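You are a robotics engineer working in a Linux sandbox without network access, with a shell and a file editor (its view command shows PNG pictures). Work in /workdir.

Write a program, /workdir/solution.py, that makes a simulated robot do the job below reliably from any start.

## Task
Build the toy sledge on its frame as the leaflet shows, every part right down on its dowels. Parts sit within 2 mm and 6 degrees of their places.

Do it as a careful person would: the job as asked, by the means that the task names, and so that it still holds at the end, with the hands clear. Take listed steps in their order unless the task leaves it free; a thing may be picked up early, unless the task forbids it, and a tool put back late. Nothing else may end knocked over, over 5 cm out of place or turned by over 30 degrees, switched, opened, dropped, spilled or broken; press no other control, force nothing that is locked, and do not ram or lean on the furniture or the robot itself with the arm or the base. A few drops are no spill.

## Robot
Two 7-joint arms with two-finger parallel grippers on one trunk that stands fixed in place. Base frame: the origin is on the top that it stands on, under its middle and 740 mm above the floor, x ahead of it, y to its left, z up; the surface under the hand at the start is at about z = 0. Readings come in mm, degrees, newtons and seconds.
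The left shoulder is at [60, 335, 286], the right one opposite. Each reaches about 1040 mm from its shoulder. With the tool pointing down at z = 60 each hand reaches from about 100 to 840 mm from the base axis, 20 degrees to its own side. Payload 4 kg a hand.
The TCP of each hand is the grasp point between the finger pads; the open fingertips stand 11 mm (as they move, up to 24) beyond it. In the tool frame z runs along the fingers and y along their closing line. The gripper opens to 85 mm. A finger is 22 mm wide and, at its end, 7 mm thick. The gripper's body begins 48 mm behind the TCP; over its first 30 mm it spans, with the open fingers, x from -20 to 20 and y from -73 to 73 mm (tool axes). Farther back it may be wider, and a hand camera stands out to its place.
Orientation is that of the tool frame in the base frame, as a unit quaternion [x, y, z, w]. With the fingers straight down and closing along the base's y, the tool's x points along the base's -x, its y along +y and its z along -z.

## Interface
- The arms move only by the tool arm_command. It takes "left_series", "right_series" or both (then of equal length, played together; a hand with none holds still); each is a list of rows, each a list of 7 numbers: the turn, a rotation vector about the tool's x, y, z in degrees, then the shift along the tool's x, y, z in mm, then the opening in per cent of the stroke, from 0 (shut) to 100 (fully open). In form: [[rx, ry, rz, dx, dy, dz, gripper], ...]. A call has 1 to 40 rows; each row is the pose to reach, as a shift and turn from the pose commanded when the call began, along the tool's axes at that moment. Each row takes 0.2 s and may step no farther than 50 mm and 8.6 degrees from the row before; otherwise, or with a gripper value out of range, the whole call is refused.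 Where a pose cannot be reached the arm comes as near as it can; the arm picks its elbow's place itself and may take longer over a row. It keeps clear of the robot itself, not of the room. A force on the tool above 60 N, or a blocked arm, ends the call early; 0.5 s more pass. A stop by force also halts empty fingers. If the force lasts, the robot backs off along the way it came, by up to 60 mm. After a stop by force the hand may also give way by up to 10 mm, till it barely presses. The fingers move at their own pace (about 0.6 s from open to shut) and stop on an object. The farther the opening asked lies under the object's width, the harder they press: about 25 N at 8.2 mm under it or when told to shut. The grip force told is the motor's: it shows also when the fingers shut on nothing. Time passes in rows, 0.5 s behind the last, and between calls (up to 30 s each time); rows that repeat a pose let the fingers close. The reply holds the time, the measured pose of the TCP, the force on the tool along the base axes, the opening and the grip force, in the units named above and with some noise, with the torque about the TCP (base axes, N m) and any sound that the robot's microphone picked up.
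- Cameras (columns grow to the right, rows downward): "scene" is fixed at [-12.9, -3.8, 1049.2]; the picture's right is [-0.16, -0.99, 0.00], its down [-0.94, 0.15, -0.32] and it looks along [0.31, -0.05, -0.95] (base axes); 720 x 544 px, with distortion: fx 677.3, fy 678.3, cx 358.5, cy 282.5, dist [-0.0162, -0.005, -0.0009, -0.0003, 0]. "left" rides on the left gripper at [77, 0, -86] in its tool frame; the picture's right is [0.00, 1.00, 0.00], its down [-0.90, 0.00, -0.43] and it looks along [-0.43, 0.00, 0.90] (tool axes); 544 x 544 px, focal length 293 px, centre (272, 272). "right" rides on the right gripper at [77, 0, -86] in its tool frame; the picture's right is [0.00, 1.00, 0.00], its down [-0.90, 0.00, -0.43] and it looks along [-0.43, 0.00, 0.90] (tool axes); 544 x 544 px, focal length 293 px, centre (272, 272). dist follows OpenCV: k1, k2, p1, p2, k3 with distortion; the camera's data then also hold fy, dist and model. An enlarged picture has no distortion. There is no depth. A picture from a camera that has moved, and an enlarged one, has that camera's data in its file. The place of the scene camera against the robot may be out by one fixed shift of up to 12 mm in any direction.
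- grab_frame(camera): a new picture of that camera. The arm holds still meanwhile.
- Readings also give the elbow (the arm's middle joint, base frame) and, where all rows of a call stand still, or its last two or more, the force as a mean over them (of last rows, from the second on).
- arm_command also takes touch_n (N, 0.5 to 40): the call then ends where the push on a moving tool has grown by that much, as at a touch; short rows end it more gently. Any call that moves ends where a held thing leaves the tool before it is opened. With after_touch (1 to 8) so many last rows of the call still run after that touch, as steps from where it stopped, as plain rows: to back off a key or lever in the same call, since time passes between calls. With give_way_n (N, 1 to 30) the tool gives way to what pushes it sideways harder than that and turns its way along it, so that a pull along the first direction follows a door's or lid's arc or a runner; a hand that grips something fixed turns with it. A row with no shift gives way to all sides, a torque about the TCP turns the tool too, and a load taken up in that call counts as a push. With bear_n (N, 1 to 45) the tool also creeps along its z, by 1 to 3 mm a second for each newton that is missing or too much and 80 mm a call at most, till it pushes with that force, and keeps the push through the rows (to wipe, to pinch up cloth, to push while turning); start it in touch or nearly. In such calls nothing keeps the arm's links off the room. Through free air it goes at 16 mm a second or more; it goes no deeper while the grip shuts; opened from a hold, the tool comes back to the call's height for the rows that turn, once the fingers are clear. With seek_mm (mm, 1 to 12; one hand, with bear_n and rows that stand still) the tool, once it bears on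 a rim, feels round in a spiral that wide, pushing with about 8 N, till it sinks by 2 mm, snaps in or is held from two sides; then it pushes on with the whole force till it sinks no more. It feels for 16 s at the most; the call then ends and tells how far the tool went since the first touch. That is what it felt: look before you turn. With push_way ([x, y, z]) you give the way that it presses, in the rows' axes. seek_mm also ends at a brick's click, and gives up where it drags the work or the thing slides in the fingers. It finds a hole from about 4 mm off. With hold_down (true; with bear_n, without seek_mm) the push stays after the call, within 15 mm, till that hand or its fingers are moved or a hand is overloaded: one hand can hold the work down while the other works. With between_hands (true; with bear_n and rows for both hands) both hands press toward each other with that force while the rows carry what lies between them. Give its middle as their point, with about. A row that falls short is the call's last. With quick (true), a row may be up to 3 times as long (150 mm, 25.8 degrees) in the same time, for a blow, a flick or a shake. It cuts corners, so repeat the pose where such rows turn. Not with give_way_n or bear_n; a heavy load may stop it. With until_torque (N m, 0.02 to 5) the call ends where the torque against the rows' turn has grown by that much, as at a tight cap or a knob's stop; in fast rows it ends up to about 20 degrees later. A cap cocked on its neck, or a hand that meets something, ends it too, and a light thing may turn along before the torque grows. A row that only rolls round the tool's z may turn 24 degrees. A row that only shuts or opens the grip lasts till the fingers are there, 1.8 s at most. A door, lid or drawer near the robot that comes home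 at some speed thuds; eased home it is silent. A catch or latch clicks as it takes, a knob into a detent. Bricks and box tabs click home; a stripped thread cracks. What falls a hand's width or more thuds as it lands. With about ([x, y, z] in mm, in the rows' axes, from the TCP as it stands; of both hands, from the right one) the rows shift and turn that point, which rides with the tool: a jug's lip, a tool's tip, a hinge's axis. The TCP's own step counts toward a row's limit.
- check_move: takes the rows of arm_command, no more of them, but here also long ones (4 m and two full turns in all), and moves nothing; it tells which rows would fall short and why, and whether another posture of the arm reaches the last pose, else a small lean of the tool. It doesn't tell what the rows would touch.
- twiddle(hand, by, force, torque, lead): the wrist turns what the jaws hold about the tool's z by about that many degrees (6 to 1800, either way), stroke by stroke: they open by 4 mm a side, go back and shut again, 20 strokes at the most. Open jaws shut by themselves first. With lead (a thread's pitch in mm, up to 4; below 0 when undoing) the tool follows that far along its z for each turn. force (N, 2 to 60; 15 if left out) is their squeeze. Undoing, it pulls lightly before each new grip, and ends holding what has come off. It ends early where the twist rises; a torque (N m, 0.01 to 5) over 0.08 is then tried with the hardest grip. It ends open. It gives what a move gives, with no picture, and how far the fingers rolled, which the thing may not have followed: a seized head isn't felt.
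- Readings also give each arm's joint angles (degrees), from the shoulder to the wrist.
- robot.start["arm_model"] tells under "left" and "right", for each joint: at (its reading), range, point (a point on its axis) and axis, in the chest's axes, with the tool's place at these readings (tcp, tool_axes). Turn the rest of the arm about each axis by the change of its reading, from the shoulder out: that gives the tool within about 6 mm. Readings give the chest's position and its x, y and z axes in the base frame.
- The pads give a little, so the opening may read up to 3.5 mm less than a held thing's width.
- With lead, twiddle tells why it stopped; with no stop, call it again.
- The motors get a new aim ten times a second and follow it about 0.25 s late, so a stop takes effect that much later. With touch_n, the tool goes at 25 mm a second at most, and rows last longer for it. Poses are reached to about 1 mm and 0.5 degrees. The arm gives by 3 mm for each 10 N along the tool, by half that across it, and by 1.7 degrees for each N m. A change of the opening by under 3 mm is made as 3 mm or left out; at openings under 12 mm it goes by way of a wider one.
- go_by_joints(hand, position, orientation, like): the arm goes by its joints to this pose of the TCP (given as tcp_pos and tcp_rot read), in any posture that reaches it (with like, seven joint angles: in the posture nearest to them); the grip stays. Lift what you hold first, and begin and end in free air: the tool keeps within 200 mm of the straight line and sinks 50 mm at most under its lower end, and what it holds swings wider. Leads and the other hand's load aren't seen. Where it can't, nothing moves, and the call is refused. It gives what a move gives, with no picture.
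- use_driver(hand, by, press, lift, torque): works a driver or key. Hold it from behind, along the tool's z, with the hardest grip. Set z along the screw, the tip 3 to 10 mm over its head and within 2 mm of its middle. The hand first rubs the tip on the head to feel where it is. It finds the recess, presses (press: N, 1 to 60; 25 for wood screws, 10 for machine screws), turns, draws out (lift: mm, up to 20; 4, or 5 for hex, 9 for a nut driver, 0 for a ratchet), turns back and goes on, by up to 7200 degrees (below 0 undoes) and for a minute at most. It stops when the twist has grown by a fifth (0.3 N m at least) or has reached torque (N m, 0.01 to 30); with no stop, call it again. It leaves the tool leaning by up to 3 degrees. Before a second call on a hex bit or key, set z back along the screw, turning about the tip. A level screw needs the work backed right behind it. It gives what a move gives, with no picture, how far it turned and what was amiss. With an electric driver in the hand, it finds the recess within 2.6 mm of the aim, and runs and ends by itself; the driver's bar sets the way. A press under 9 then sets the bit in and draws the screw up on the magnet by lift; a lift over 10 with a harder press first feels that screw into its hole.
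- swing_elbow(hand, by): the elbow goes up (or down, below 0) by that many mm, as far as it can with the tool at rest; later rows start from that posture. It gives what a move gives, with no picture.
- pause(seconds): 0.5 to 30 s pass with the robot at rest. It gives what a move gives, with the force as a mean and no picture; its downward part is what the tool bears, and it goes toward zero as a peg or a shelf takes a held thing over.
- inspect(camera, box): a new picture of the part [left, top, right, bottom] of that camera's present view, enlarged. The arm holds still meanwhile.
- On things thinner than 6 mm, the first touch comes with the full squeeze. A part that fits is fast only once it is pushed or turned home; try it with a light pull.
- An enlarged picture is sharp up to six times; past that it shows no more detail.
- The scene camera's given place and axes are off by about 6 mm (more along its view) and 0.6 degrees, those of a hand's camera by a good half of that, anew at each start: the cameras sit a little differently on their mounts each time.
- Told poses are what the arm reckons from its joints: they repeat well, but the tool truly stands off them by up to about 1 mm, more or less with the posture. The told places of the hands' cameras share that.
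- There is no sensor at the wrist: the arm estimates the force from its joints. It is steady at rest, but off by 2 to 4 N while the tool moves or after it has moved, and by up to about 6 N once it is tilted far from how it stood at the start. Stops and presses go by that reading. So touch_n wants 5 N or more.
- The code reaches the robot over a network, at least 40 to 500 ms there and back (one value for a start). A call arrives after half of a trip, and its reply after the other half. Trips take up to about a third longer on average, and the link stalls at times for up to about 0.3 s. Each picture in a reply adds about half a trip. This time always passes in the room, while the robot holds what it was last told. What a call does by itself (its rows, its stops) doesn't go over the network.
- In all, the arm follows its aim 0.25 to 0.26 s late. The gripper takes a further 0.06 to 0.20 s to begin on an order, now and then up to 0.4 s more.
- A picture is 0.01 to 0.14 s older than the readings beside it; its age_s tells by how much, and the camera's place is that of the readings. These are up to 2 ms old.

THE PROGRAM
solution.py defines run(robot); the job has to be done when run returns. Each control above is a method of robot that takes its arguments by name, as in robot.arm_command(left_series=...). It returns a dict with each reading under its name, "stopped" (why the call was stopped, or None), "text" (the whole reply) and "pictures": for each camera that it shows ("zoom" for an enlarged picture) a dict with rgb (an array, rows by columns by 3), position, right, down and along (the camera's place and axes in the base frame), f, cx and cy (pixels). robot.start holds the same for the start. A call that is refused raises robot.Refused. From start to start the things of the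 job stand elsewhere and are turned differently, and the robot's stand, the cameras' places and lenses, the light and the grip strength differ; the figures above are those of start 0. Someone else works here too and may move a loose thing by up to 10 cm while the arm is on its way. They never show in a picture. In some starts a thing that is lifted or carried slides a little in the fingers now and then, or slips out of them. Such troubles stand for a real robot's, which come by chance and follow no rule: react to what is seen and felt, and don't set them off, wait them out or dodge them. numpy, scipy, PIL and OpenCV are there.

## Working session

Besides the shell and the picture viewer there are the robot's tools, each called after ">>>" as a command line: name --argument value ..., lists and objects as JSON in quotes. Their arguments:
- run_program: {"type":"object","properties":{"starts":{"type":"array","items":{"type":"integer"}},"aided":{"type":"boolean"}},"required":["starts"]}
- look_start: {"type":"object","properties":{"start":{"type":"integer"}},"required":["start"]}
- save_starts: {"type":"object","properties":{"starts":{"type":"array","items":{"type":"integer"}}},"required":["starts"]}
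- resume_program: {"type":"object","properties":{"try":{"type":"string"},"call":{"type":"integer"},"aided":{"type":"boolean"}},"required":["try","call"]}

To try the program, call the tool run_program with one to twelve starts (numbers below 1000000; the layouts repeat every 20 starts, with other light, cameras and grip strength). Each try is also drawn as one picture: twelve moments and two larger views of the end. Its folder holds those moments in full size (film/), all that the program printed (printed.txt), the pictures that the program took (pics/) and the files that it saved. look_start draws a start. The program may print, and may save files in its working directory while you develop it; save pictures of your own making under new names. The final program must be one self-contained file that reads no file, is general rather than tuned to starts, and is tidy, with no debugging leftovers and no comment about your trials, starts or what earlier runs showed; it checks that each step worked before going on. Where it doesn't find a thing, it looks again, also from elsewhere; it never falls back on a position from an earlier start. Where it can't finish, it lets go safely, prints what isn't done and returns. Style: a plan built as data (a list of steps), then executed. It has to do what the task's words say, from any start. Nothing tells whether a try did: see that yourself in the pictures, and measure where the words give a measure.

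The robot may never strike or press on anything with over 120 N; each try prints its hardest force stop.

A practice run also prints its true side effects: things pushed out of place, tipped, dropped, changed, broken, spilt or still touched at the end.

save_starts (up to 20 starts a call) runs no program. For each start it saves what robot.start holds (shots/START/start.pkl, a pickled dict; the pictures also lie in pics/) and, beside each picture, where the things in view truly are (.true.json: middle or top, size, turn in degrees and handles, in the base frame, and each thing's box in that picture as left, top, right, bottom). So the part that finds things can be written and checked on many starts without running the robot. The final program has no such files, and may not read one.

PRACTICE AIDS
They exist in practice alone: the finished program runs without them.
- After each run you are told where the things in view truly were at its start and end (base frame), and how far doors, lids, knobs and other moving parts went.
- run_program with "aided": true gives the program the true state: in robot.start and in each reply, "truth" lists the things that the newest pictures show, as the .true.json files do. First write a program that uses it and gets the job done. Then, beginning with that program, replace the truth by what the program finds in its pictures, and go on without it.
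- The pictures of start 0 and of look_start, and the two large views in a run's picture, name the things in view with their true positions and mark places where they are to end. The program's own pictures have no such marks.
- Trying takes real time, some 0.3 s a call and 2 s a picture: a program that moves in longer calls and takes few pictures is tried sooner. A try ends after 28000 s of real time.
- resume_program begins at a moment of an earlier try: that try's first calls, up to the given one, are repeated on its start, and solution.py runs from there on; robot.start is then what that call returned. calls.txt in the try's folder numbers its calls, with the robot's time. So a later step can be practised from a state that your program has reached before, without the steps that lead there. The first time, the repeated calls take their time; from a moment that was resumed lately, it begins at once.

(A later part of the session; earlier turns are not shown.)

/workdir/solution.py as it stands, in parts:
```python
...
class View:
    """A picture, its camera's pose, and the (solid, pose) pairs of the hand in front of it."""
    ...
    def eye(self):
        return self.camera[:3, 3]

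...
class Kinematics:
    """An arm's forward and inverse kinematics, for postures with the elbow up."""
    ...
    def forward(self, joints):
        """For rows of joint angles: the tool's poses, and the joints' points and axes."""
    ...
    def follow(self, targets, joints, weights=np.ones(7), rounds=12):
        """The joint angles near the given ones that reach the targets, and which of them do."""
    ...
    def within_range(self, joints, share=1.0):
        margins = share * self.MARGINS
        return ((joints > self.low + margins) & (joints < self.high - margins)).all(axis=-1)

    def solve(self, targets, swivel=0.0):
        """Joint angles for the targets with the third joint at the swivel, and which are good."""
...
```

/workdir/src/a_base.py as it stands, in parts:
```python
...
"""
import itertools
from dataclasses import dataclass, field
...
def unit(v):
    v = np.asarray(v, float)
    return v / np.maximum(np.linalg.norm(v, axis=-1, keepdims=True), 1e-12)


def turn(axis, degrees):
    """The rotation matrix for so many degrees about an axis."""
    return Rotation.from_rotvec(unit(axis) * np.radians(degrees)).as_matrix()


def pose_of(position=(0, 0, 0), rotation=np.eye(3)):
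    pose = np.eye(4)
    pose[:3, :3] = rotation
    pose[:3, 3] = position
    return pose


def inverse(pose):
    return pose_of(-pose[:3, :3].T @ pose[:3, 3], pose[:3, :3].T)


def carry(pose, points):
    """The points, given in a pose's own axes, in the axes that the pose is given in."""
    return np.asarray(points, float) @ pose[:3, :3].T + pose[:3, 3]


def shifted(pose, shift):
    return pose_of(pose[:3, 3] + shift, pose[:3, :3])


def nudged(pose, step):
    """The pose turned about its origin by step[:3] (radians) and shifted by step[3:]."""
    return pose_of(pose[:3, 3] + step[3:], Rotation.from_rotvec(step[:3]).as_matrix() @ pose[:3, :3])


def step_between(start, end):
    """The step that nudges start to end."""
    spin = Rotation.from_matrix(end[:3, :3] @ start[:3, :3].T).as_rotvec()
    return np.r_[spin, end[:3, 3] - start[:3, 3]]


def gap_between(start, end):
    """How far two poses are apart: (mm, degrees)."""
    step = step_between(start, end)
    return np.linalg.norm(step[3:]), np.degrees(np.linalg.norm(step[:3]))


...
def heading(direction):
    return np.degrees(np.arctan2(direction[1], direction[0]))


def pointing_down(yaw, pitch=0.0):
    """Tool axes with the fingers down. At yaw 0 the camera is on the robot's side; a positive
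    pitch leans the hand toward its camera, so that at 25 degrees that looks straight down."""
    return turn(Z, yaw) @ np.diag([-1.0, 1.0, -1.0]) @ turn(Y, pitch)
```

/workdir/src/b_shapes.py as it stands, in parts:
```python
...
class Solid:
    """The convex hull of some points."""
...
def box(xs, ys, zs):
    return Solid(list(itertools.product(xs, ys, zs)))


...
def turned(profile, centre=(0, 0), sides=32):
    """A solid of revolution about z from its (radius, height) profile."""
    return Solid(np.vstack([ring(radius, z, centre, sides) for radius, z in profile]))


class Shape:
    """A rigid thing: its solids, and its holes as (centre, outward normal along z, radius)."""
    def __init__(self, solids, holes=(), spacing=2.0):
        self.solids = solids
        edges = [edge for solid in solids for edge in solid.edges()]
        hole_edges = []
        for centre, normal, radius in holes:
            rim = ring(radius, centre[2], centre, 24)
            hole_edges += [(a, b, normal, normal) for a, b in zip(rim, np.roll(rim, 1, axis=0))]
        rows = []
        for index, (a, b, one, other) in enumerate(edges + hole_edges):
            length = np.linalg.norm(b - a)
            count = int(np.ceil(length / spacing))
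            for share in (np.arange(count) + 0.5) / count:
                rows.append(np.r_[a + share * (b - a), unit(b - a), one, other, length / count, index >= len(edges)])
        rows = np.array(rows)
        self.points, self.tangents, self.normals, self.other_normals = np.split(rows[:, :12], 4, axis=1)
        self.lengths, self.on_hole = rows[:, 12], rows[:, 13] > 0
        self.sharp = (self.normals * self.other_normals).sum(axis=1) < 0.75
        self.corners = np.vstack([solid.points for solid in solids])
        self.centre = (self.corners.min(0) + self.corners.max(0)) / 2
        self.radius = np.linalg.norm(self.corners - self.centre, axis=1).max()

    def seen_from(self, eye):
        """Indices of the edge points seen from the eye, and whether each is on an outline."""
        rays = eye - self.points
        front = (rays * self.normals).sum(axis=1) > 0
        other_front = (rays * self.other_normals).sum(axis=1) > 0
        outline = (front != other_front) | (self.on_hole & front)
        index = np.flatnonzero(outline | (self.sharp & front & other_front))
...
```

View /workdir/tmp/a.png

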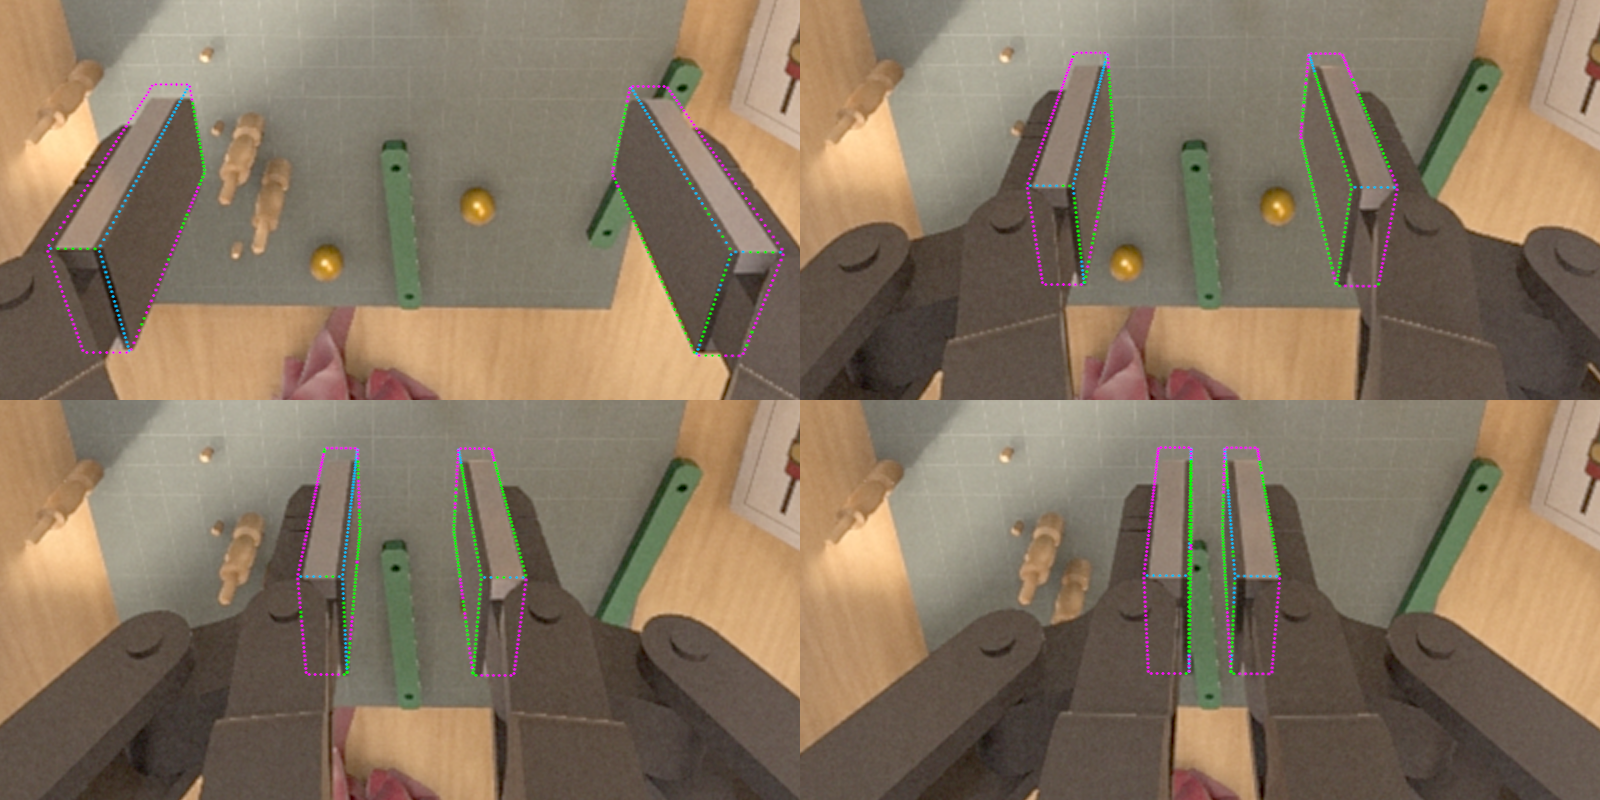

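```bash
cd /workdir; sed -i 's/self.sharp = (self.normals \* self.other_normals).sum(axis=1) < 0.75/self.sharp = (self.normals * self.other_normals).sum(axis=1) < 0.8/' src/b_shapes.py
python3 - <<'EOF'
s=open('/workdir/src/b_shapes.py').read()
s=s.replace("""        self.radius = np.linalg.norm(self.corners - self.centre, axis=1).max()

    def seen_from""","""        self.radius = np.linalg.norm(self.corners - self.centre, axis=1).max()
        self.cloud = self.points[np.unique(np.round(self.points / 4), axis=0, return_index=True)[1]]

    def at(self, pose):
        \"\"\"The solids, as blockers of a view.\"\"\"
        return [(solid, pose) for solid in self.solids]

    def seen_from""")
open('/workdir/src/b_shapes.py','w').write(s)
EOF
cat > src/c_kit.py <<'EOF'

# ----------------------------------------------------------------------------------------------
# The kit
# ----------------------------------------------------------------------------------------------
# The frame's origin lies midway between its dowels, level with the tops of its two beams, and
# its x points to the curled front.

DOWEL_X, DOWEL_Y = 56.0, 36.0
BAR = 9.0  # thickness of the slats, the rails and the back rest's foot
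POST_BODY, POST_LENGTH = 42.0, 60.0
KNOB_RADIUS, KNOB_FLAT = 11.0, 8.5
HOLE_RADIUS = 3.25
BOARD_TOP, BEAM_TOP = 9.0, 57.0


def dowel(foot, top, centre=(0, 0)):
    return turned([(3, foot), (3, top - 1.8), (1.8, top)], centre, 24)


def bar(length, width, hole_x, extra=()):
    """A flat bar with cut corners and two holes, about its middle."""
    outline = [(length / 2, width / 2 - 3), (length / 2 - 3, width / 2)]
    signs = list(itertools.product((-1, 1), repeat=3))
    body = Solid([np.array([x, y, BAR / 2]) * sign for x, y in outline for sign in signs])
    holes = [((x, 0, side * BAR / 2), side * Z, HOLE_RADIUS) for x in (-hole_x, hole_x) for side in (-1, 1)]
    return Shape([body, *extra], holes)


def back_rest():
    arch = [(26 * np.cos(angle), 18.4 + 18 * np.sin(angle)) for angle in np.linspace(0, np.pi, 13)]
    plate = Solid([(x, y, z) for x, z in arch + [(26, BAR / 2), (-26, BAR / 2)] for y in (-3, 3)])
    return bar(92, 15, DOWEL_Y, [plate])


def post():
    profile = [(7.5, 0), (7.5, 13), (5.1, 16), (7.2, 22), (7.2, 31), (5.2, 36), (7, 38), (7, POST_BODY)]
    solids = [turned(profile[0:3]), turned(profile[2:6]), turned(profile[5:]), dowel(POST_BODY, POST_LENGTH)]
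    return Shape(solids, [((0, 0, 0), -Z, HOLE_RADIUS)])


def knob():
    latitudes = np.linspace(-np.arcsin(KNOB_FLAT / KNOB_RADIUS), 1.5, 13)
    profile = [(KNOB_RADIUS * np.cos(angle), KNOB_RADIUS * np.sin(angle)) for angle in latitudes]
    return Shape([turned(profile)], [((0, 0, -KNOB_FLAT), -Z, HOLE_RADIUS)])


def runners():
    """The two runners with their legs and curls, as flat pieces."""
    outer = [(80, -48), (102, -42), (120, -28), (129, -8), (126, 10), (114, 21), (95, 21)]
    inner = [(79, -39), (98, -34), (113, -22), (120, -7), (118, 6), (110, 12), (95, 12)]
    pieces = [outer[i:i + 2] + inner[i:i + 2] for i in range(len(outer) - 1)]
    pieces += [[(-104, -48), (80, -48), (79, -39), (-104, -39)],
               [(-72, -39), (-42, -39), (-48, -12), (-66, -12)], [(41, -39), (70, -39), (66, -12), (46, -12)]]
    return Shape([Solid([(x, side * y, z) for x, z in piece for y in (33, 39)]) for piece in pieces for side in (-1, 1)])


FRAME = Shape([box((x - 9.9, x + 9.9), (-47.9, 47.9), (-11.6, 0)) for x in (-DOWEL_X, DOWEL_X)]
              + [dowel(0, top, (x, y)) for x in (-DOWEL_X, DOWEL_X) for y, top in ((-DOWEL_Y, 20), (0, 9), (DOWEL_Y, 20))])
RUNNERS = runners()

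# The board's origin is the middle of its top, and its axes are those of the frame in its jig.
FRAME_ON_BOARD = pose_of((-11, 50, BEAM_TOP - BOARD_TOP))
BOARD = Shape([box((-400, 400), (-165, 165), (-BOARD_TOP, 0))], spacing=6)
PEGS = [(x, -90) for x in (235, 285, 335, 385)]
JIG = Shape([box(xs, (-y, y), (0, 8)) for xs, y in (((-125, -116), 45), ((-80, -53), 32), ((20, 50), 32), ((92, 104), 45))])

# The leaflet's origin is the middle of its lower edge, and it leans back along its x.
LEAFLET = Shape([Solid([(x, y, z) for x, z in ((0, 0), (140, 265), (193, 0)) for y in (-210, 210)])], spacing=6)


@dataclass(eq=False)
class Kind:
    """A kind of part. As built, its z points up and its holes open downward."""
    name: str
    shape: Shape
    colour: str
    width: float  # between the fingers
    grip_level: float  # the z down to which the fingertips reach
    holes: list  # where the dowels enter
    likenesses: list  # the turns that leave it the same; none for a round part
    other_lies: list = field(default_factory=list)  # the turns from upright in which it can also lie

    @property
    def round(self):
        return not self.likenesses


HALF_TURNS = [np.eye(3), turn(Z, 180), turn(X, 180), turn(Y, 180)]
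LONG_HOLES = [(-DOWEL_X, 0, -BAR / 2), (DOWEL_X, 0, -BAR / 2)]
SLAT_SHAPE = bar(170, 20, DOWEL_X)
WHITE_SLAT = Kind("white slat", SLAT_SHAPE, "white", 20, -2.5, LONG_HOLES, HALF_TURNS, [turn(X, 90)])
RED_SLAT = Kind("red slat", SLAT_SHAPE, "red", 20, -2.5, LONG_HOLES, HALF_TURNS, [turn(X, 90)])
RAIL = Kind("side rail", bar(140, 15, DOWEL_X), "green", 15, -2.5, LONG_HOLES, HALF_TURNS, [turn(X, 90)])
BACK_REST = Kind("back rest", back_rest(), "red", 15, -2.5, [(-DOWEL_Y, 0, -BAR / 2), (DOWEL_Y, 0, -BAR / 2)],
                 HALF_TURNS[:2], [turn(X, 98)])
POST = Kind("post", post(), "wood", 14.4, 18.0, [(0, 0, 0)], [], [turn(Y, 90.7)])
KNOB = Kind("knob", knob(), "gold", 22, -5.5, [(0, 0, -KNOB_FLAT)], [])

EOF
cat > src/g_world.py <<'EOF'

# ----------------------------------------------------------------------------------------------
# The hand's own shape, and what is known of the room
# ----------------------------------------------------------------------------------------------

STROKE = 85.0
WRIST_RADIUS, LINK_RADIUS = 46.0, 55.0


def finger_reach(opening):
    """How far the fingertips stand beyond the TCP; the fingers swing on 57 mm links."""
    return np.sqrt(57.0 ** 2 - (opening / 2 - 5.3) ** 2) - 32.5


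@functools.lru_cache(maxsize=None)
def hand_shape(opening):
    """The gripper, its camera and the wrist, in the tool's axes, at a whole-mm opening."""
    half, tip, shut = opening / 2, finger_reach(opening), STROKE - opening
    knuckle = np.array([64 - 0.09 * shut, -87 + 0.28 * shut])
    link = [(half + 0.5, tip - 43), (half + 33.5, tip - 50), (7.5, -80), (35, -95), knuckle + (9, 4), knuckle + (6, -9)]
    finger = [Solid([(side * x, y, z) for side in (-1, 1) for y in (half, half + 7)
                     for x, z in ((11, tip - 38), (11, tip - 4.5), (9.7, tip - 1.3), (6.5, tip))]),
              box((-8, 8), (half + 7, half + 13.5), (tip - 42, tip - 6)),
              Solid([(x, *corner) for x in (-19.5, 19.5) for corner in link]
                    + [(x, y, z) for x in (-14, 14) for y, z in ((half + 1, tip - 36), (half + 13, tip - 34), (half + 33.5, tip - 41))])]
    body = [Solid([(x, side * y, z) for x in (-19, 19) for side in (-1, 1) for y, z in ((20, -48), (42, -80), (38, -100))]),
            turned([(39, -98), (39, -200), (WRIST_RADIUS, -260), (WRIST_RADIUS, -350)], sides=12),
            box((-57, -30), (-18, 18), (-122, -80)), box((35, 84), (-48, 48), (-165, -139))]
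    camera = Solid([(x, y, z) for y in (-17, 17) for x, z in ((91, -79), (104, -105), (74, -119), (38, -128), (60, -95))])
    return Shape(finger + [Solid(solid.points * (1, -1, 1)) for solid in finger] + body + [camera], spacing=8)


@dataclass(eq=False)
class Part:
    kind: Kind
    pose: np.ndarray
    place: np.ndarray = None  # in the frame's axes, once it is built in


def segment_distances(points, start, end):
    along = np.clip((points - start) @ (end - start) / max((end - start) @ (end - start), 1e-9), 0, 1)
    return np.linalg.norm(points - start - along[:, None] * (end - start), axis=1)


class World:
    """Where things are, and how much room a hand has among them."""

    WALLS = ((Y, 400.0), (X, 640.0))  # direction and distance from the board's middle, in its axes
    MAST = [((0, 0, 0), (0, 0, 70), 48), ((-100, 0, 95), (62, 0, 95), 36), ((0, 0, 100), (-190, 0, 900), 20)]

    def __init__(self):
        self.frame = self.board = self.leaflet = None
        self.parts = []
        self.clutter = np.zeros((0, 3))  # points on things that are no part of the kit

    @property
    def built(self):
        return [part for part in self.parts if part.place is not None]

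    @property
    def loose(self):
        return [part for part in self.parts if part.place is None]

    def move_frame(self, pose):
        self.frame = pose
        for part in self.built:
            part.pose = pose @ part.place

    def things(self, without=()):
        """(shape, pose) of the frame, its jig and the parts."""
        things = [(part.kind.shape, part.pose) for part in self.parts if part not in without]
        if self.frame is not None:
            things += [(FRAME, self.frame), (RUNNERS, self.frame)]
        if self.board is not None:
            things.append((JIG, self.board))
        return things

    def blockers(self, without=(), shapes=()):
        return [pair for shape, pose in self.things(without) if shape not in shapes for pair in shape.at(pose)]

    def past_board(self, points):
        """How far outside the board's outline the points are; below zero over it."""
        return (np.abs(carry(inverse(self.board), points)[..., :2]) - (400, 165)).max(axis=-1)

    def ground(self, points):
        return np.where(self.past_board(points) < 0, BOARD_TOP, 0.0)

    def above_ground(self, points):
        """How far the points are from the table and the board."""
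        if self.board is None:
            return points[:, 2] - BOARD_TOP
        return np.minimum(points[:, 2], np.maximum(self.past_board(points), points[:, 2] - BOARD_TOP))

    def from_fixtures(self, points, capsules):
        """How far the points are from the walls, the leaflet, the mast and some capsules."""
        distances = [segment_distances(points, np.array(start, float), np.array(end, float)) - radius
                     for start, end, radius in self.MAST + capsules]
        if self.board is not None:
            local = carry(inverse(self.board), points)
            distances += [distance - local @ direction for direction, distance in self.WALLS]
        if self.leaflet is not None:
            distances.append(LEAFLET.solids[0].distance(carry(inverse(self.leaflet), points)))
        return np.min(distances, axis=0)


class Surroundings:
    """What one hand has to keep clear of at the moment."""

    FIXTURE_MARGIN = 8.0

    def __init__(self, world, capsules, without=(), level=0.0):
        self.world, self.capsules, self.level = world, capsules, level
        self.cloud = np.vstack([world.clutter] + [carry(pose, shape.cloud) for shape, pose in world.things(without)])

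    def room(self, pose, shapes):
        """The least distance of the shapes, given in the tool's axes, from (things, the ground)."""
        own = np.vstack([shape.cloud for shape in shapes])
        points = carry(pose, own)
        things = min(40.0, self.world.from_fixtures(points, self.capsules).min() - self.FIXTURE_MARGIN)
        local = carry(inverse(pose), self.cloud)
        local = local[((local > own.min(0) - 25) & (local < own.max(0) + 25)).all(axis=1)]
        for solid in (solid for shape in shapes for solid in shape.solids):
            near = local[np.linalg.norm(local - solid.centre, axis=1) < solid.radius + 25]
            if len(near):
                things = min(things, solid.distance(near).min())
        return things, self.world.above_ground(points).min() - self.level

EOF
cat > src/h_arm.py <<'EOF'

# ----------------------------------------------------------------------------------------------
# Moving an arm, and looking through its camera
# ----------------------------------------------------------------------------------------------

class Setback(Exception):
    """Something did not go as planned; the step may be tried again."""


def camera_of(picture):
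    axes = np.c_[picture["right"], picture["down"], picture["along"]]
    return pose_of(picture["position"], Rotation.from_matrix(axes).as_matrix())


def between(start, end, stride=40.0, spin=7.8):
    """Evenly spaced poses on the straight way from start to end, the end included."""
    distance, angle = gap_between(start, end)
    count = max(1, int(np.ceil(max(distance / stride, angle / spin))))
    step = step_between(start, end)
    return [nudged(start, step * k / count) for k in range(1, count + 1)]


class Arm:
    PICTURE = 544
    TRANSIT_LEVELS = (90.0, 130.0, 185.0, 290.0)  # of the lowest point of the hand and its load
    TRANSIT_MARGIN = 18.0

    def __init__(self, robot, name, world):
        self.robot, self.name, self.world, self.other = robot, name, world, None
        self.kinematics = Kinematics(robot.start["arm_model"][name], np.array(robot.start["chest position"]))
        self.side = np.sign(self.kinematics.base[1])
        self.read(robot.start)
        self.aim = self.pose  # the commanded pose
        self.asked = STROKE  # the commanded opening
        self.load = None  # (part, its pose in the tool's axes)
        picture = robot.start["pictures"][name]
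        self.lens = picture["f"], np.array([picture["cx"], picture["cy"]])
        self.mounts = [inverse(self.pose) @ camera_of(picture)]  # the told camera in the tool's axes
        self.correction = np.eye(4)  # the true camera in the told one's axes
        self.calibrated = self.parked = False

    def read(self, reply):
        rotation = Rotation.from_quat(reply[self.name + "_tcp_rot"]).as_matrix()
        self.pose = pose_of(reply[self.name + "_tcp_pos"], rotation)
        self.joints = np.array(reply[self.name + "_joint angles"], float)
        self.opening = reply[self.name + "_gripper_width"]
        self.force = np.array(reply[self.name + "_ft_force"], float)

    # Looking

    @property
    def mount(self):
        steps = [step_between(self.mounts[0], mount) for mount in self.mounts]
        return nudged(self.mounts[0], np.median(steps, axis=0))

    def view_of(self, picture, tool=None, opening=None):
        told = camera_of(picture)
        tool = told @ inverse(self.mount) if tool is None else tool
        hand = hand_shape(round(self.opening if opening is None else opening))
        view = View(picture, told @ self.correction, hand.at(tool)[:-1])
        view.told, view.tool = told, tool
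        return view

    def look(self, points=None, margin=12.0):
        """A picture, enlarged to show the points and so many mm round them."""
        if points is None:
            picture = self.robot.grab_frame(camera=self.name)["pictures"][self.name]
        else:
            focal, middle = self.lens
            local = carry(inverse(self.pose @ self.mount @ self.correction), points)
            depth = np.maximum(local[:, 2:], 30)
            pixels = np.clip(local[:, :2] / depth * focal + middle, 0, self.PICTURE)
            half = np.clip(np.ptp(pixels, axis=0).max() / 2 + margin * focal / np.median(depth), 48, self.PICTURE / 2)
            centre = np.clip((pixels.min(0) + pixels.max(0)) / 2, half, self.PICTURE - half)
            frame = [int(value) for value in np.r_[centre - half, centre + half]]
            picture = self.robot.inspect(camera=self.name, box=frame)["pictures"]["zoom"]
        self.mounts.append(inverse(self.pose) @ camera_of(picture))
        return self.view_of(picture)

    def viewpoint(self, target, distance, axes, offset=10.0):
        """The tool pose with these axes that sees the target so many degrees clear of the middle
        of the picture, on the side away from the fingers."""
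        mount = self.mount
        ray = axes @ mount[:3, :3] @ turn(X, offset) @ Z
        return pose_of(np.asarray(target) - distance * ray - axes @ mount[:3, 3], axes)

    # Room

    def capsules(self):
        """The arm and its hand as (start, end, radius)."""
        points = self.kinematics.forward(self.joints)[1][0]
        chain = [self.kinematics.base, points[1], points[3], points[5]]
        hand = (carry(self.pose, (20, 0, -140)), carry(self.pose, (10, 0, -40)), 90.0)
        return [(a, b, LINK_RADIUS) for a, b in zip(chain, chain[1:])] + [(points[5], hand[0], LINK_RADIUS), hand]

    def surroundings(self, without=(), level=0.0):
        base = self.kinematics.base
        column = [(base, base + (0, 0, 200), 44.0), (base + (0, 0, 260), base + (0, 0, 300), 60.0)]
        held = [self.load[0]] if self.load else []
        return Surroundings(self.world, column + self.other.capsules(), [*without, *held], level)

    def shapes(self, opening=None, load=None):
        """The hand and its load in the tool's axes."""
        shapes = [hand_shape(round(self.opening if opening is None else opening))]
        load = load or self.load
        if load:
            corners = load[0].kind.shape.corners
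            shapes.append(Shape([Solid(carry(load[1], box(*zip(corners.min(0), corners.max(0))).points))], spacing=4))
        return shapes

    def posture_is_good(self, joints, share=1.0):
        """Whether each posture is within range, away from a straight wrist, and clear of the room."""
        joints = np.atleast_2d(joints)
        points = self.kinematics.forward(joints)[1]
        links = [points[:, 3] + along * (points[:, end] - points[:, 3]) for end, along in ((5, 0), (5, 0.5), (5, 1), (1, 0.4))]
        capsules = self.other.capsules()
        clear = np.min([self.world.from_fixtures(link, capsules) for link in links], axis=0) > LINK_RADIUS + 12 * share
        return clear & self.kinematics.within_range(joints, share) & (joints[:, 5] > 14 * share) & (points[:, 3, 2] > 400)

    def postures(self, targets):
        """A good posture for each target, or NaN where there is none."""
        targets = np.array(targets).reshape(-1, 4, 4)
        found = np.full((len(targets), 7), np.nan)
        for swivel in (0.0, 25.0, -25.0):
            left = np.flatnonzero(np.isnan(found[:, 0]))
            if len(left):
                joints, reached = self.kinematics.solve(targets[left], swivel)
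                good = reached & self.posture_is_good(joints)
                found[left[good]] = joints[good]
        return found

    def rehearse(self, poses, joints):
        """The posture in which rows through the poses would end, or None if they would not do."""
        track = [np.atleast_2d(joints)]
        for pose in poses:
            joints, reached = self.kinematics.follow(pose[None], track[-1])
            if not reached[0]:
                return None
            track.append(joints)
        good = self.posture_is_good(np.vstack(track), 0.4)
        return track[-1][0] if good[-1] and good[good.argmax():].all() and good.argmax() < 4 else None

    # Moving

    def command(self, poses, opening=None, **options):
        """Runs rows through the poses; returns why they were stopped, if they were."""
        self.parked = False
        self.asked = self.asked if opening is None else float(np.clip(opening, 0, STROKE))
        poses = list(poses)
        while poses:
            rows = []
            for pose in poses[:40]:
                local = inverse(self.aim) @ pose
                spin = Rotation.from_matrix(local[:3, :3]).as_rotvec(degrees=True)
                if rows and (np.linalg.norm(spin) > 175 or np.linalg.norm(spin - rows[-1][:3]) > 8.55):
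                    break
                rows.append([*spin.tolist(), *local[:3, 3].tolist(), self.asked / STROKE * 100])
            reply = self.robot.arm_command(**{self.name + "_series": rows}, **options)
            self.read(reply)
            self.aim, poses = poses[len(rows) - 1], poses[len(rows):]
            if reply["stopped"]:
                self.aim = self.pose
                return reply["stopped"]
        return None

    def glide(self, poses, opening=None):
        """Runs rows through free air."""
        stopped = self.command(poses, opening)
        if not stopped and gap_between(self.aim, self.pose)[0] > 2.0:
            stopped = self.command([self.aim] * 2)
        distance, angle = gap_between(self.aim, self.pose)
        if stopped or distance > 4.0 or angle > 3.0:
            self.aim = self.pose
            raise Setback(f"the {self.name} arm did not get where it was sent ({stopped or 'it fell short'})")
        self.aim = nudged(self.aim, 0.2 * step_between(self.aim, self.pose))

    def move(self, target, opening=None, stride=30.0):
        """A short straight move."""
        self.glide(between(self.aim, target, stride), opening)

    def by_joints(self, target, joints):
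        self.parked = False
        try:
            reply = self.robot.go_by_joints(hand=self.name, position=target[:3, 3].tolist(), like=joints.tolist(),
                                            orientation=Rotation.from_matrix(target[:3, :3]).as_quat().tolist())
        except self.robot.Refused:
            return False
        self.read(reply)
        self.aim = self.pose
        if reply["stopped"]:
            raise Setback(f"the {self.name} arm was stopped on its way ({reply['stopped']})")
        return True

    def raised(self, pose, level, shapes):
        """The pose drawn back, mostly upward, till the shapes are above the level."""
        way = unit(Z - 0.6 * pose[:3, 2])
        lowest = min(carry(pose, shape.corners)[:, 2].min() for shape in shapes)
        return shifted(pose, way * max(0.0, level - lowest) / way[2])

    def is_clear(self, poses, around, shapes):
        """Whether the way through the poses is clear; toward its ends it may be as tight as they are."""
        poses = [poses[0]] + [pose for a, b in zip(poses, poses[1:]) for pose in between(a, b, 21)]
        gone = np.cumsum([0] + [np.dot(gap_between(a, b), (1, 2)) for a, b in zip(poses, poses[1:])])
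        first, last = (min(around.room(pose, shapes)) - 1 for pose in (poses[0], poses[-1]))
        needs = np.minimum(self.TRANSIT_MARGIN, np.minimum(first + 0.1 * gone, last + 0.1 * (gone[-1] - gone)))
        return all(min(around.room(pose, shapes)) >= need for pose, need in zip(poses[1:-1], needs[1:-1]))

    def travel(self, target, opening=None, then=()):
        """Goes to the target clear of everything, in a posture that allows the poses to follow."""
        shapes = self.shapes(max(self.opening, opening or 0))
        around = self.surroundings()
        onward = [pose for a, b in zip([target, *then], then) for pose in between(a, b)]
        direct = between(self.aim, target)
        if (gap_between(self.aim, target)[0] < 130 and self.rehearse(direct + onward, self.joints) is not None
                and self.is_clear([self.aim] + direct, around, shapes)):
            return self.glide(direct, opening)
        for level in self.TRANSIT_LEVELS:
            leave, arrive = self.raised(self.aim, level, shapes), self.raised(target, level, shapes)
            up, down = between(self.aim, leave, 30), between(arrive, target, 30)
            first, last = self.rehearse(up, self.joints), self.postures([arrive])[0]
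            if first is None or np.isnan(last[0]):
                continue
            across = self.way_between(first, last, leave, arrive)
            if not self.is_clear([self.aim] + up + across + down, around, shapes):
                continue
            ends = self.rehearse(across + down + onward, first)
            if ends is not None and abs(ends[2]) < 65:
                return self.glide(up + across + down, opening)
            if self.rehearse(down + onward, last) is not None:
                self.glide(up, opening)
                if self.by_joints(arrive, last):
                    return self.glide(down)
        raise Setback(f"the {self.name} arm found no clear way")

    def way_between(self, first, last, leave, arrive):
        """The tool's poses, a row apart, as the joints go evenly from one posture to the other."""
        shares = np.linspace(0, 1, 121)
        dense = self.kinematics.forward(first + shares[:, None] * (last - first))[0]
        misses = step_between(dense[0], leave), step_between(dense[-1], arrive)
        dense = [nudged(pose, (1 - share) * misses[0] + share * misses[1]) for pose, share in zip(dense, shares)]
        effort = np.cumsum([0] + [max(np.divide(gap_between(a, b), (44, 7.6))) for a, b in zip(dense, dense[1:])])
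        marks = np.interp(np.linspace(0, effort[-1], int(effort[-1]) + 2)[1:], effort, np.arange(len(dense)))
        lower = np.minimum(marks.astype(int), len(dense) - 2)
        return [nudged(dense[k], (mark - k) * step_between(dense[k], dense[k + 1])) for k, mark in zip(lower, marks)]

    def visit(self, targets, opening=None):
        """Travels to the first of the targets that it can; returns whether there was one."""
        around, shapes = self.surroundings(), self.shapes(opening)
        for target, joints in zip(targets, self.postures(targets)):
            if not np.isnan(joints[0]) and min(around.room(target, shapes)) > 10:
                try:
                    self.travel(target, opening)
                    return True
                except Setback:
                    continue
        return False

    def park(self):
        """Takes the hand to its own side, out of the other one's way."""
        if not self.parked:
            axes = [pointing_down(heading(-self.pose[:3, 0])), pointing_down(90 * self.side), pointing_down(180)]
            spots = [self.kinematics.base + (x, y * self.side, 250) for x, y in ((300, 110), (330, 30), (330, -30))]
            if not self.visit([pose_of(spot, rotation) for spot in spots for rotation in axes]):
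                raise Setback(f"the {self.name} arm found no place to wait")
            self.parked = True

EOF
sed -i 's/^import itertools/import functools\nimport itertools/' src/a_base.py
cat > exp.py <<'EOF'
import pickle,time
np.set_printoptions(precision=1,suppress=True,linewidth=200)
def run(robot):
    w=World(); arms=[Arm(robot,n,w) for n in('left','right')]; arms[0].other,arms[1].other=arms[1],arms[0]
    tr={t['name']:t for t in robot.start['truth']}
    b=tr['sledge kit board']['centre']; w.board=pose_of([b[0],b[1],9],turn(Z,-90)); w.frame=w.board@FRAME_ON_BOARD
    l=tr['sledge leaflet']; w.leaflet=pose_of([l['centre'][0]-96,l['centre'][1],0],turn(Z,l['yaw']+90))
    log=[]
    def shot(a,pts,tag):
        v=a.look(pts,0); log.append(dict(tag=tag,hand=a.name,pic=dict(rgb=v.rgb,f=v.focal,cx=v.middle[0]+.5,cy=v.middle[1]+.5),told=v.told,tool=v.tool,opening=a.opening))
    def cam(a,p,yaw,pitch):
        R=pointing_down(yaw,pitch); return pose_of(np.array(p)-R@a.mount[:3,3],R)
    for a in arms[::-1]:
        a.other.park(); s=a.side
        for tag,T,zs in [('wide',cam(a,[470,b[1]+s*280,400],180,0),[None]),('near',cam(a,[330,s*210,300],180,-12),[None]),('outer',cam(a,[330,s*430,300],180,-12),[None])]:
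            if a.name=='left' and tag=='outer': continue
            t=time.time(); ok=a.visit([T]); print(a.name,tag,ok,a.joints,round(time.time()-t,1))
            for z in zs: shot(a,z,tag)
    pickle.dump(log,open('log.pkl','wb'))
EOF
cat src/*.py exp.py > solution.py
```

```text
(no output)
```

>>> run_program --starts '[14,19]' --aided true

```text
start 14: the program ran to its end; ended at 37 s after 16 calls; force stops 0; side effects: none; picture: runs/006_start14/film.png
truly, at the start (base frame, mm): deck slat middle [291.0, 213.0, 14.0], turned 83.0 degrees; deck slat middle [193.0, 105.0, 14.0], turned 109.0 degrees; deck slat middle [345.0, 186.0, 14.0], turned -90.0 degrees; turned post middle [158.0, -283.0, 39.0], turned 178.0 degrees; turned post middle [28.0, -404.0, 30.0], turned 99.0 degrees; turned post middle [184.0, -447.0, 39.0], turned 69.0 degrees; turned post middle [238.0, -322.0, 39.0], turned -103.0 degrees; side rail middle [280.0, -375.0, 14.0], turned -93.0 degrees; side rail middle [373.0, -324.0, 14.0], turned 93.0 degrees; back rest middle [450.0, 269.0, 30.0], turned 119.0 degrees; glitter knob middle [455.0, -378.0, 19.0], turned -60.0 degrees; glitter knob middle [436.0, -461.0, 19.0], turned 174.0 degrees; sledge frame middle [364.0, -86.0, 45.0], turned -90.0 degrees; sledge leaflet middle [613.0, -88.0, 133.0], turned -91.0 degrees; sledge kit board middle [314.0, -84.0, 9.0], turned -90.0 degrees
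truly, at the end (base frame, mm): deck slat middle [291.0, 213.0, 14.0], turned 83.0 degrees; deck slat middle [193.0, 105.0, 14.0], turned 109.0 degrees; deck slat middle [345.0, 186.0, 14.0], turned -90.0 degrees; turned post middle [158.0, -283.0, 39.0], turned 178.0 degrees; turned post middle [28.0, -404.0, 30.0], turned 99.0 degrees; turned post middle [184.0, -447.0, 39.0], turned 69.0 degrees; turned post middle [238.0, -322.0, 39.0], turned -103.0 degrees; side rail middle [280.0, -375.0, 14.0], turned -93.0 degrees; side rail middle [373.0, -324.0, 14.0], turned 93.0 degrees; back rest middle [450.0, 269.0, 30.0], turned 119.0 degrees; glitter knob middle [455.0, -378.0, 19.0], turned -60.0 degrees; glitter knob middle [436.0, -461.0, 19.0], turned 174.0 degrees; red velvet cloth middle [298.0, -606.0, 20.0], its own corners [[366.0, -657.0, 2.0], [326.0, -565.0, 0.0], [299.0, -495.0, 0.0], [231.0, -596.0, 2.0]], 17% lying open; green t-shirt middle [333.0, 453.0, 32.0], its own corners (two of the hem, then the upper outer ends) [[328.0, 532.0, 1.0], [337.0, 460.0, 1.0], [235.0, 404.0, 1.0], [410.0, 508.0, 1.0]], the middle of its top edge [311.0, 369.0, 5.0], 20% lying open; sledge frame middle [364.0, -86.0, 45.0], turned -90.0 degrees; sledge kit board middle [314.0, -84.0, 9.0], turned -90.0 degrees
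right wide True [-30.    5.3 -26.1 100.3   2.3  74.8   3.2] 11.3
right near True [-11.4   2.1 -38.6 121.3  -4.3  67.8 -25. ] 3.8
right outer True [-35.8  -0.3 -12.7 123.3   4.9  68.   20.7] 2.7
left wide True [ 36.6   7.5  16.9  97.5  -2.1  75.2 -19.5] 8.9
left near True [ 38.4   0.6  12.3 122.8  -5.8  67.4 -23.3] 1.8

start 19: the program ran to its end; ended at 24 s after 13 calls; force stops 0; side effects: none; picture: runs/006_start19/film.png
truly, at the start (base frame, mm): deck slat middle [337.0, 436.0, 14.0], turned -90.0 degrees; deck slat middle [285.0, 471.0, 14.0], turned 77.0 degrees; deck slat middle [385.0, 511.0, 14.0], turned -81.0 degrees; turned post middle [283.0, 7.0, 39.0], turned 48.0 degrees; turned post middle [218.0, -204.0, 39.0], turned -104.0 degrees; turned post middle [228.0, -109.0, 39.0], turned -30.0 degrees; turned post middle [138.0, -252.0, 30.0], turned 141.0 degrees; side rail middle [324.0, -43.0, 14.0], turned 96.0 degrees; side rail middle [492.0, -201.0, 14.0], turned 15.0 degrees; back rest middle [463.0, 501.0, 30.0], turned 124.0 degrees; glitter knob middle [525.0, -82.0, 19.0], turned 82.0 degrees; glitter knob middle [528.0, -130.0, 19.0], turned 161.0 degrees; sledge frame middle [414.0, 164.0, 45.0], turned -90.0 degrees; sledge leaflet middle [644.0, 161.0, 133.0], turned -90.0 degrees; sledge kit board middle [364.0, 166.0, 9.0], turned -90.0 degrees; green t-shirt middle [383.0, 703.0, 32.0], its own corners (two of the hem, then the upper outer ends) [[378.0, 782.0, 1.0], [387.0, 710.0, 1.0], [285.0, 654.0, 1.0], [460.0, 758.0, 1.0]], the middle of its top edge [361.0, 619.0, 5.0], 20% lying open
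truly, at the end (base frame, mm): deck slat middle [337.0, 436.0, 14.0], turned -90.0 degrees; deck slat middle [285.0, 471.0, 14.0], turned 77.0 degrees; deck slat middle [385.0, 511.0, 14.0], turned -81.0 degrees; turned post middle [283.0, 7.0, 39.0], turned 48.0 degrees; turned post middle [218.0, -204.0, 39.0], turned -104.0 degrees; turned post middle [228.0, -109.0, 39.0], turned -30.0 degrees; turned post middle [138.0, -252.0, 30.0], turned 141.0 degrees; side rail middle [324.0, -43.0, 14.0], turned 96.0 degrees; side rail middle [492.0, -201.0, 14.0], turned 15.0 degrees; back rest middle [463.0, 501.0, 30.0], turned 124.0 degrees; glitter knob middle [528.0, -130.0, 19.0], turned 161.0 degrees; red velvet cloth middle [348.0, -356.0, 20.0], its own corners [[415.0, -407.0, 2.0], [376.0, -315.0, 0.0], [349.0, -245.0, 0.0], [281.0, -346.0, 2.0]], 17% lying open; sledge kit board middle [364.0, 166.0, 9.0], turned -90.0 degrees; sledge frame middle [414.0, 164.0, 45.0], turned -90.0 degrees; sledge leaflet middle [644.0, 161.0, 133.0], turned -90.0 degrees
right wide True [ 62.3  13.7  38.2  91.9  -8.8  77.4 -22.8] 12.4
right near True [ 60.9  -0.2  35.1 123.3  -5.4  67.8 -23.3] 3.9
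right outer False [ 60.9  -0.2  35.1 123.3  -5.4  67.8 -23.3] 0.0
left wide True [-10.1   6.6  10.8  98.5  -1.2  75.1  21.1] 10.4
left near True [ 15.6   1.1 -10.6 122.3  -5.3  67.5 -23.8] 3.2
```

```bash
cd /workdir; ls runs; ls -la --time-style=full-iso runs/00[67]*/ | grep -E "printed|solution|log"
```

```text
002_start0
003_start0
004_start0
005_start0
006_start14
006_start19
-rw-r--r-- 1 agent agent 4441559 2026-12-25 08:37:36.633210114 +0000 log.pkl
-rw-r--r-- 1 agent agent     320 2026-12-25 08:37:35.093210073 +0000 printed.txt
-rw-r--r-- 1 agent agent   46239 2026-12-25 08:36:28.762979649 +0000 solution.py
-rw-r--r-- 1 agent agent 4441559 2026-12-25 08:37:19.721209659 +0000 log.pkl
-rw-r--r-- 1 agent agent     322 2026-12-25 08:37:17.953209611 +0000 printed.txt
-rw-r--r-- 1 agent agent   46239 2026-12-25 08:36:30.465847789 +0000 solution.py
```

```bash
cd /workdir && ls -la . src runs && wc -l src/*.py *.py
```

```text
.:
total 100
drwxr-xr-x  8 agent agent  4096 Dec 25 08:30 .
drwxr-xr-x 22 root  root   4096 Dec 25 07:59 ..
-rw-r--r--  1 agent agent  2549 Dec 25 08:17 bundle.py
-rw-r--r--  1 agent agent  1329 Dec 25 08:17 dev.py
-rw-r--r--  1 agent agent  1255 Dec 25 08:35 exp.py
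drwxr-xr-x  2 agent agent  4096 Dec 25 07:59 pics
drwxr-xr-x  8 agent agent  4096 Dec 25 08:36 runs
drwxr-xr-x 22 agent agent  4096 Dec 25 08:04 shots
-rw-r--r--  1 agent agent 46239 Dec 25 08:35 solution.py
drwxr-xr-x  2 agent agent  4096 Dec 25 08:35 src
drwxr-xr-x  3 agent agent  4096 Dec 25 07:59 start0
-rw-r--r--  1 agent agent  1334 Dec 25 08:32 t1.py
drwxr-xr-x  2 agent agent  4096 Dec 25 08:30 tmp

runs:
total 32
drwxr-xr-x 8 agent agent 4096 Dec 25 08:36 .
drwxr-xr-x 8 agent agent 4096 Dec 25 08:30 ..
drwxr-xr-x 4 agent agent 4096 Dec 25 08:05 002_start0
drwxr-xr-x 4 agent agent 4096 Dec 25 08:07 003_start0
drwxr-xr-x 4 agent agent 4096 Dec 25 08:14 004_start0
drwxr-xr-x 4 agent agent 4096 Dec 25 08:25 005_start0
drwxr-xr-x 4 agent agent 4096 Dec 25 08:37 006_start14
drwxr-xr-x 4 agent agent 4096 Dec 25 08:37 006_start19

src:
total 68
drwxr-xr-x 2 agent agent  4096 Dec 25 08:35 .
drwxr-xr-x 8 agent agent  4096 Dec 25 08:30 ..
-rw-r--r-- 1 agent agent  2942 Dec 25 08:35 a_base.py
-rw-r--r-- 1 agent agent  4776 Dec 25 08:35 b_shapes.py
-rw-r--r-- 1 agent agent  4798 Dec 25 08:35 c_kit.py
-rw-r--r-- 1 agent agent  7698 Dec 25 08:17 d_fit.py
-rw-r--r-- 1 agent agent  4540 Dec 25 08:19 f_kin.py
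-rw-r--r-- 1 agent agent  6119 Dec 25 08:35 g_world.py
-rw-r--r-- 1 agent agent 14111 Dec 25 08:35 h_arm.py
   91 src/a_base.py
   99 src/b_shapes.py
   98 src/c_kit.py
  154 src/d_fit.py
   79 src/f_kin.py
  127 src/g_world.py
  266 src/h_arm.py
   39 bundle.py
   27 dev.py
   19 exp.py
  933 solution.py
   18 t1.py
 1950 total
```

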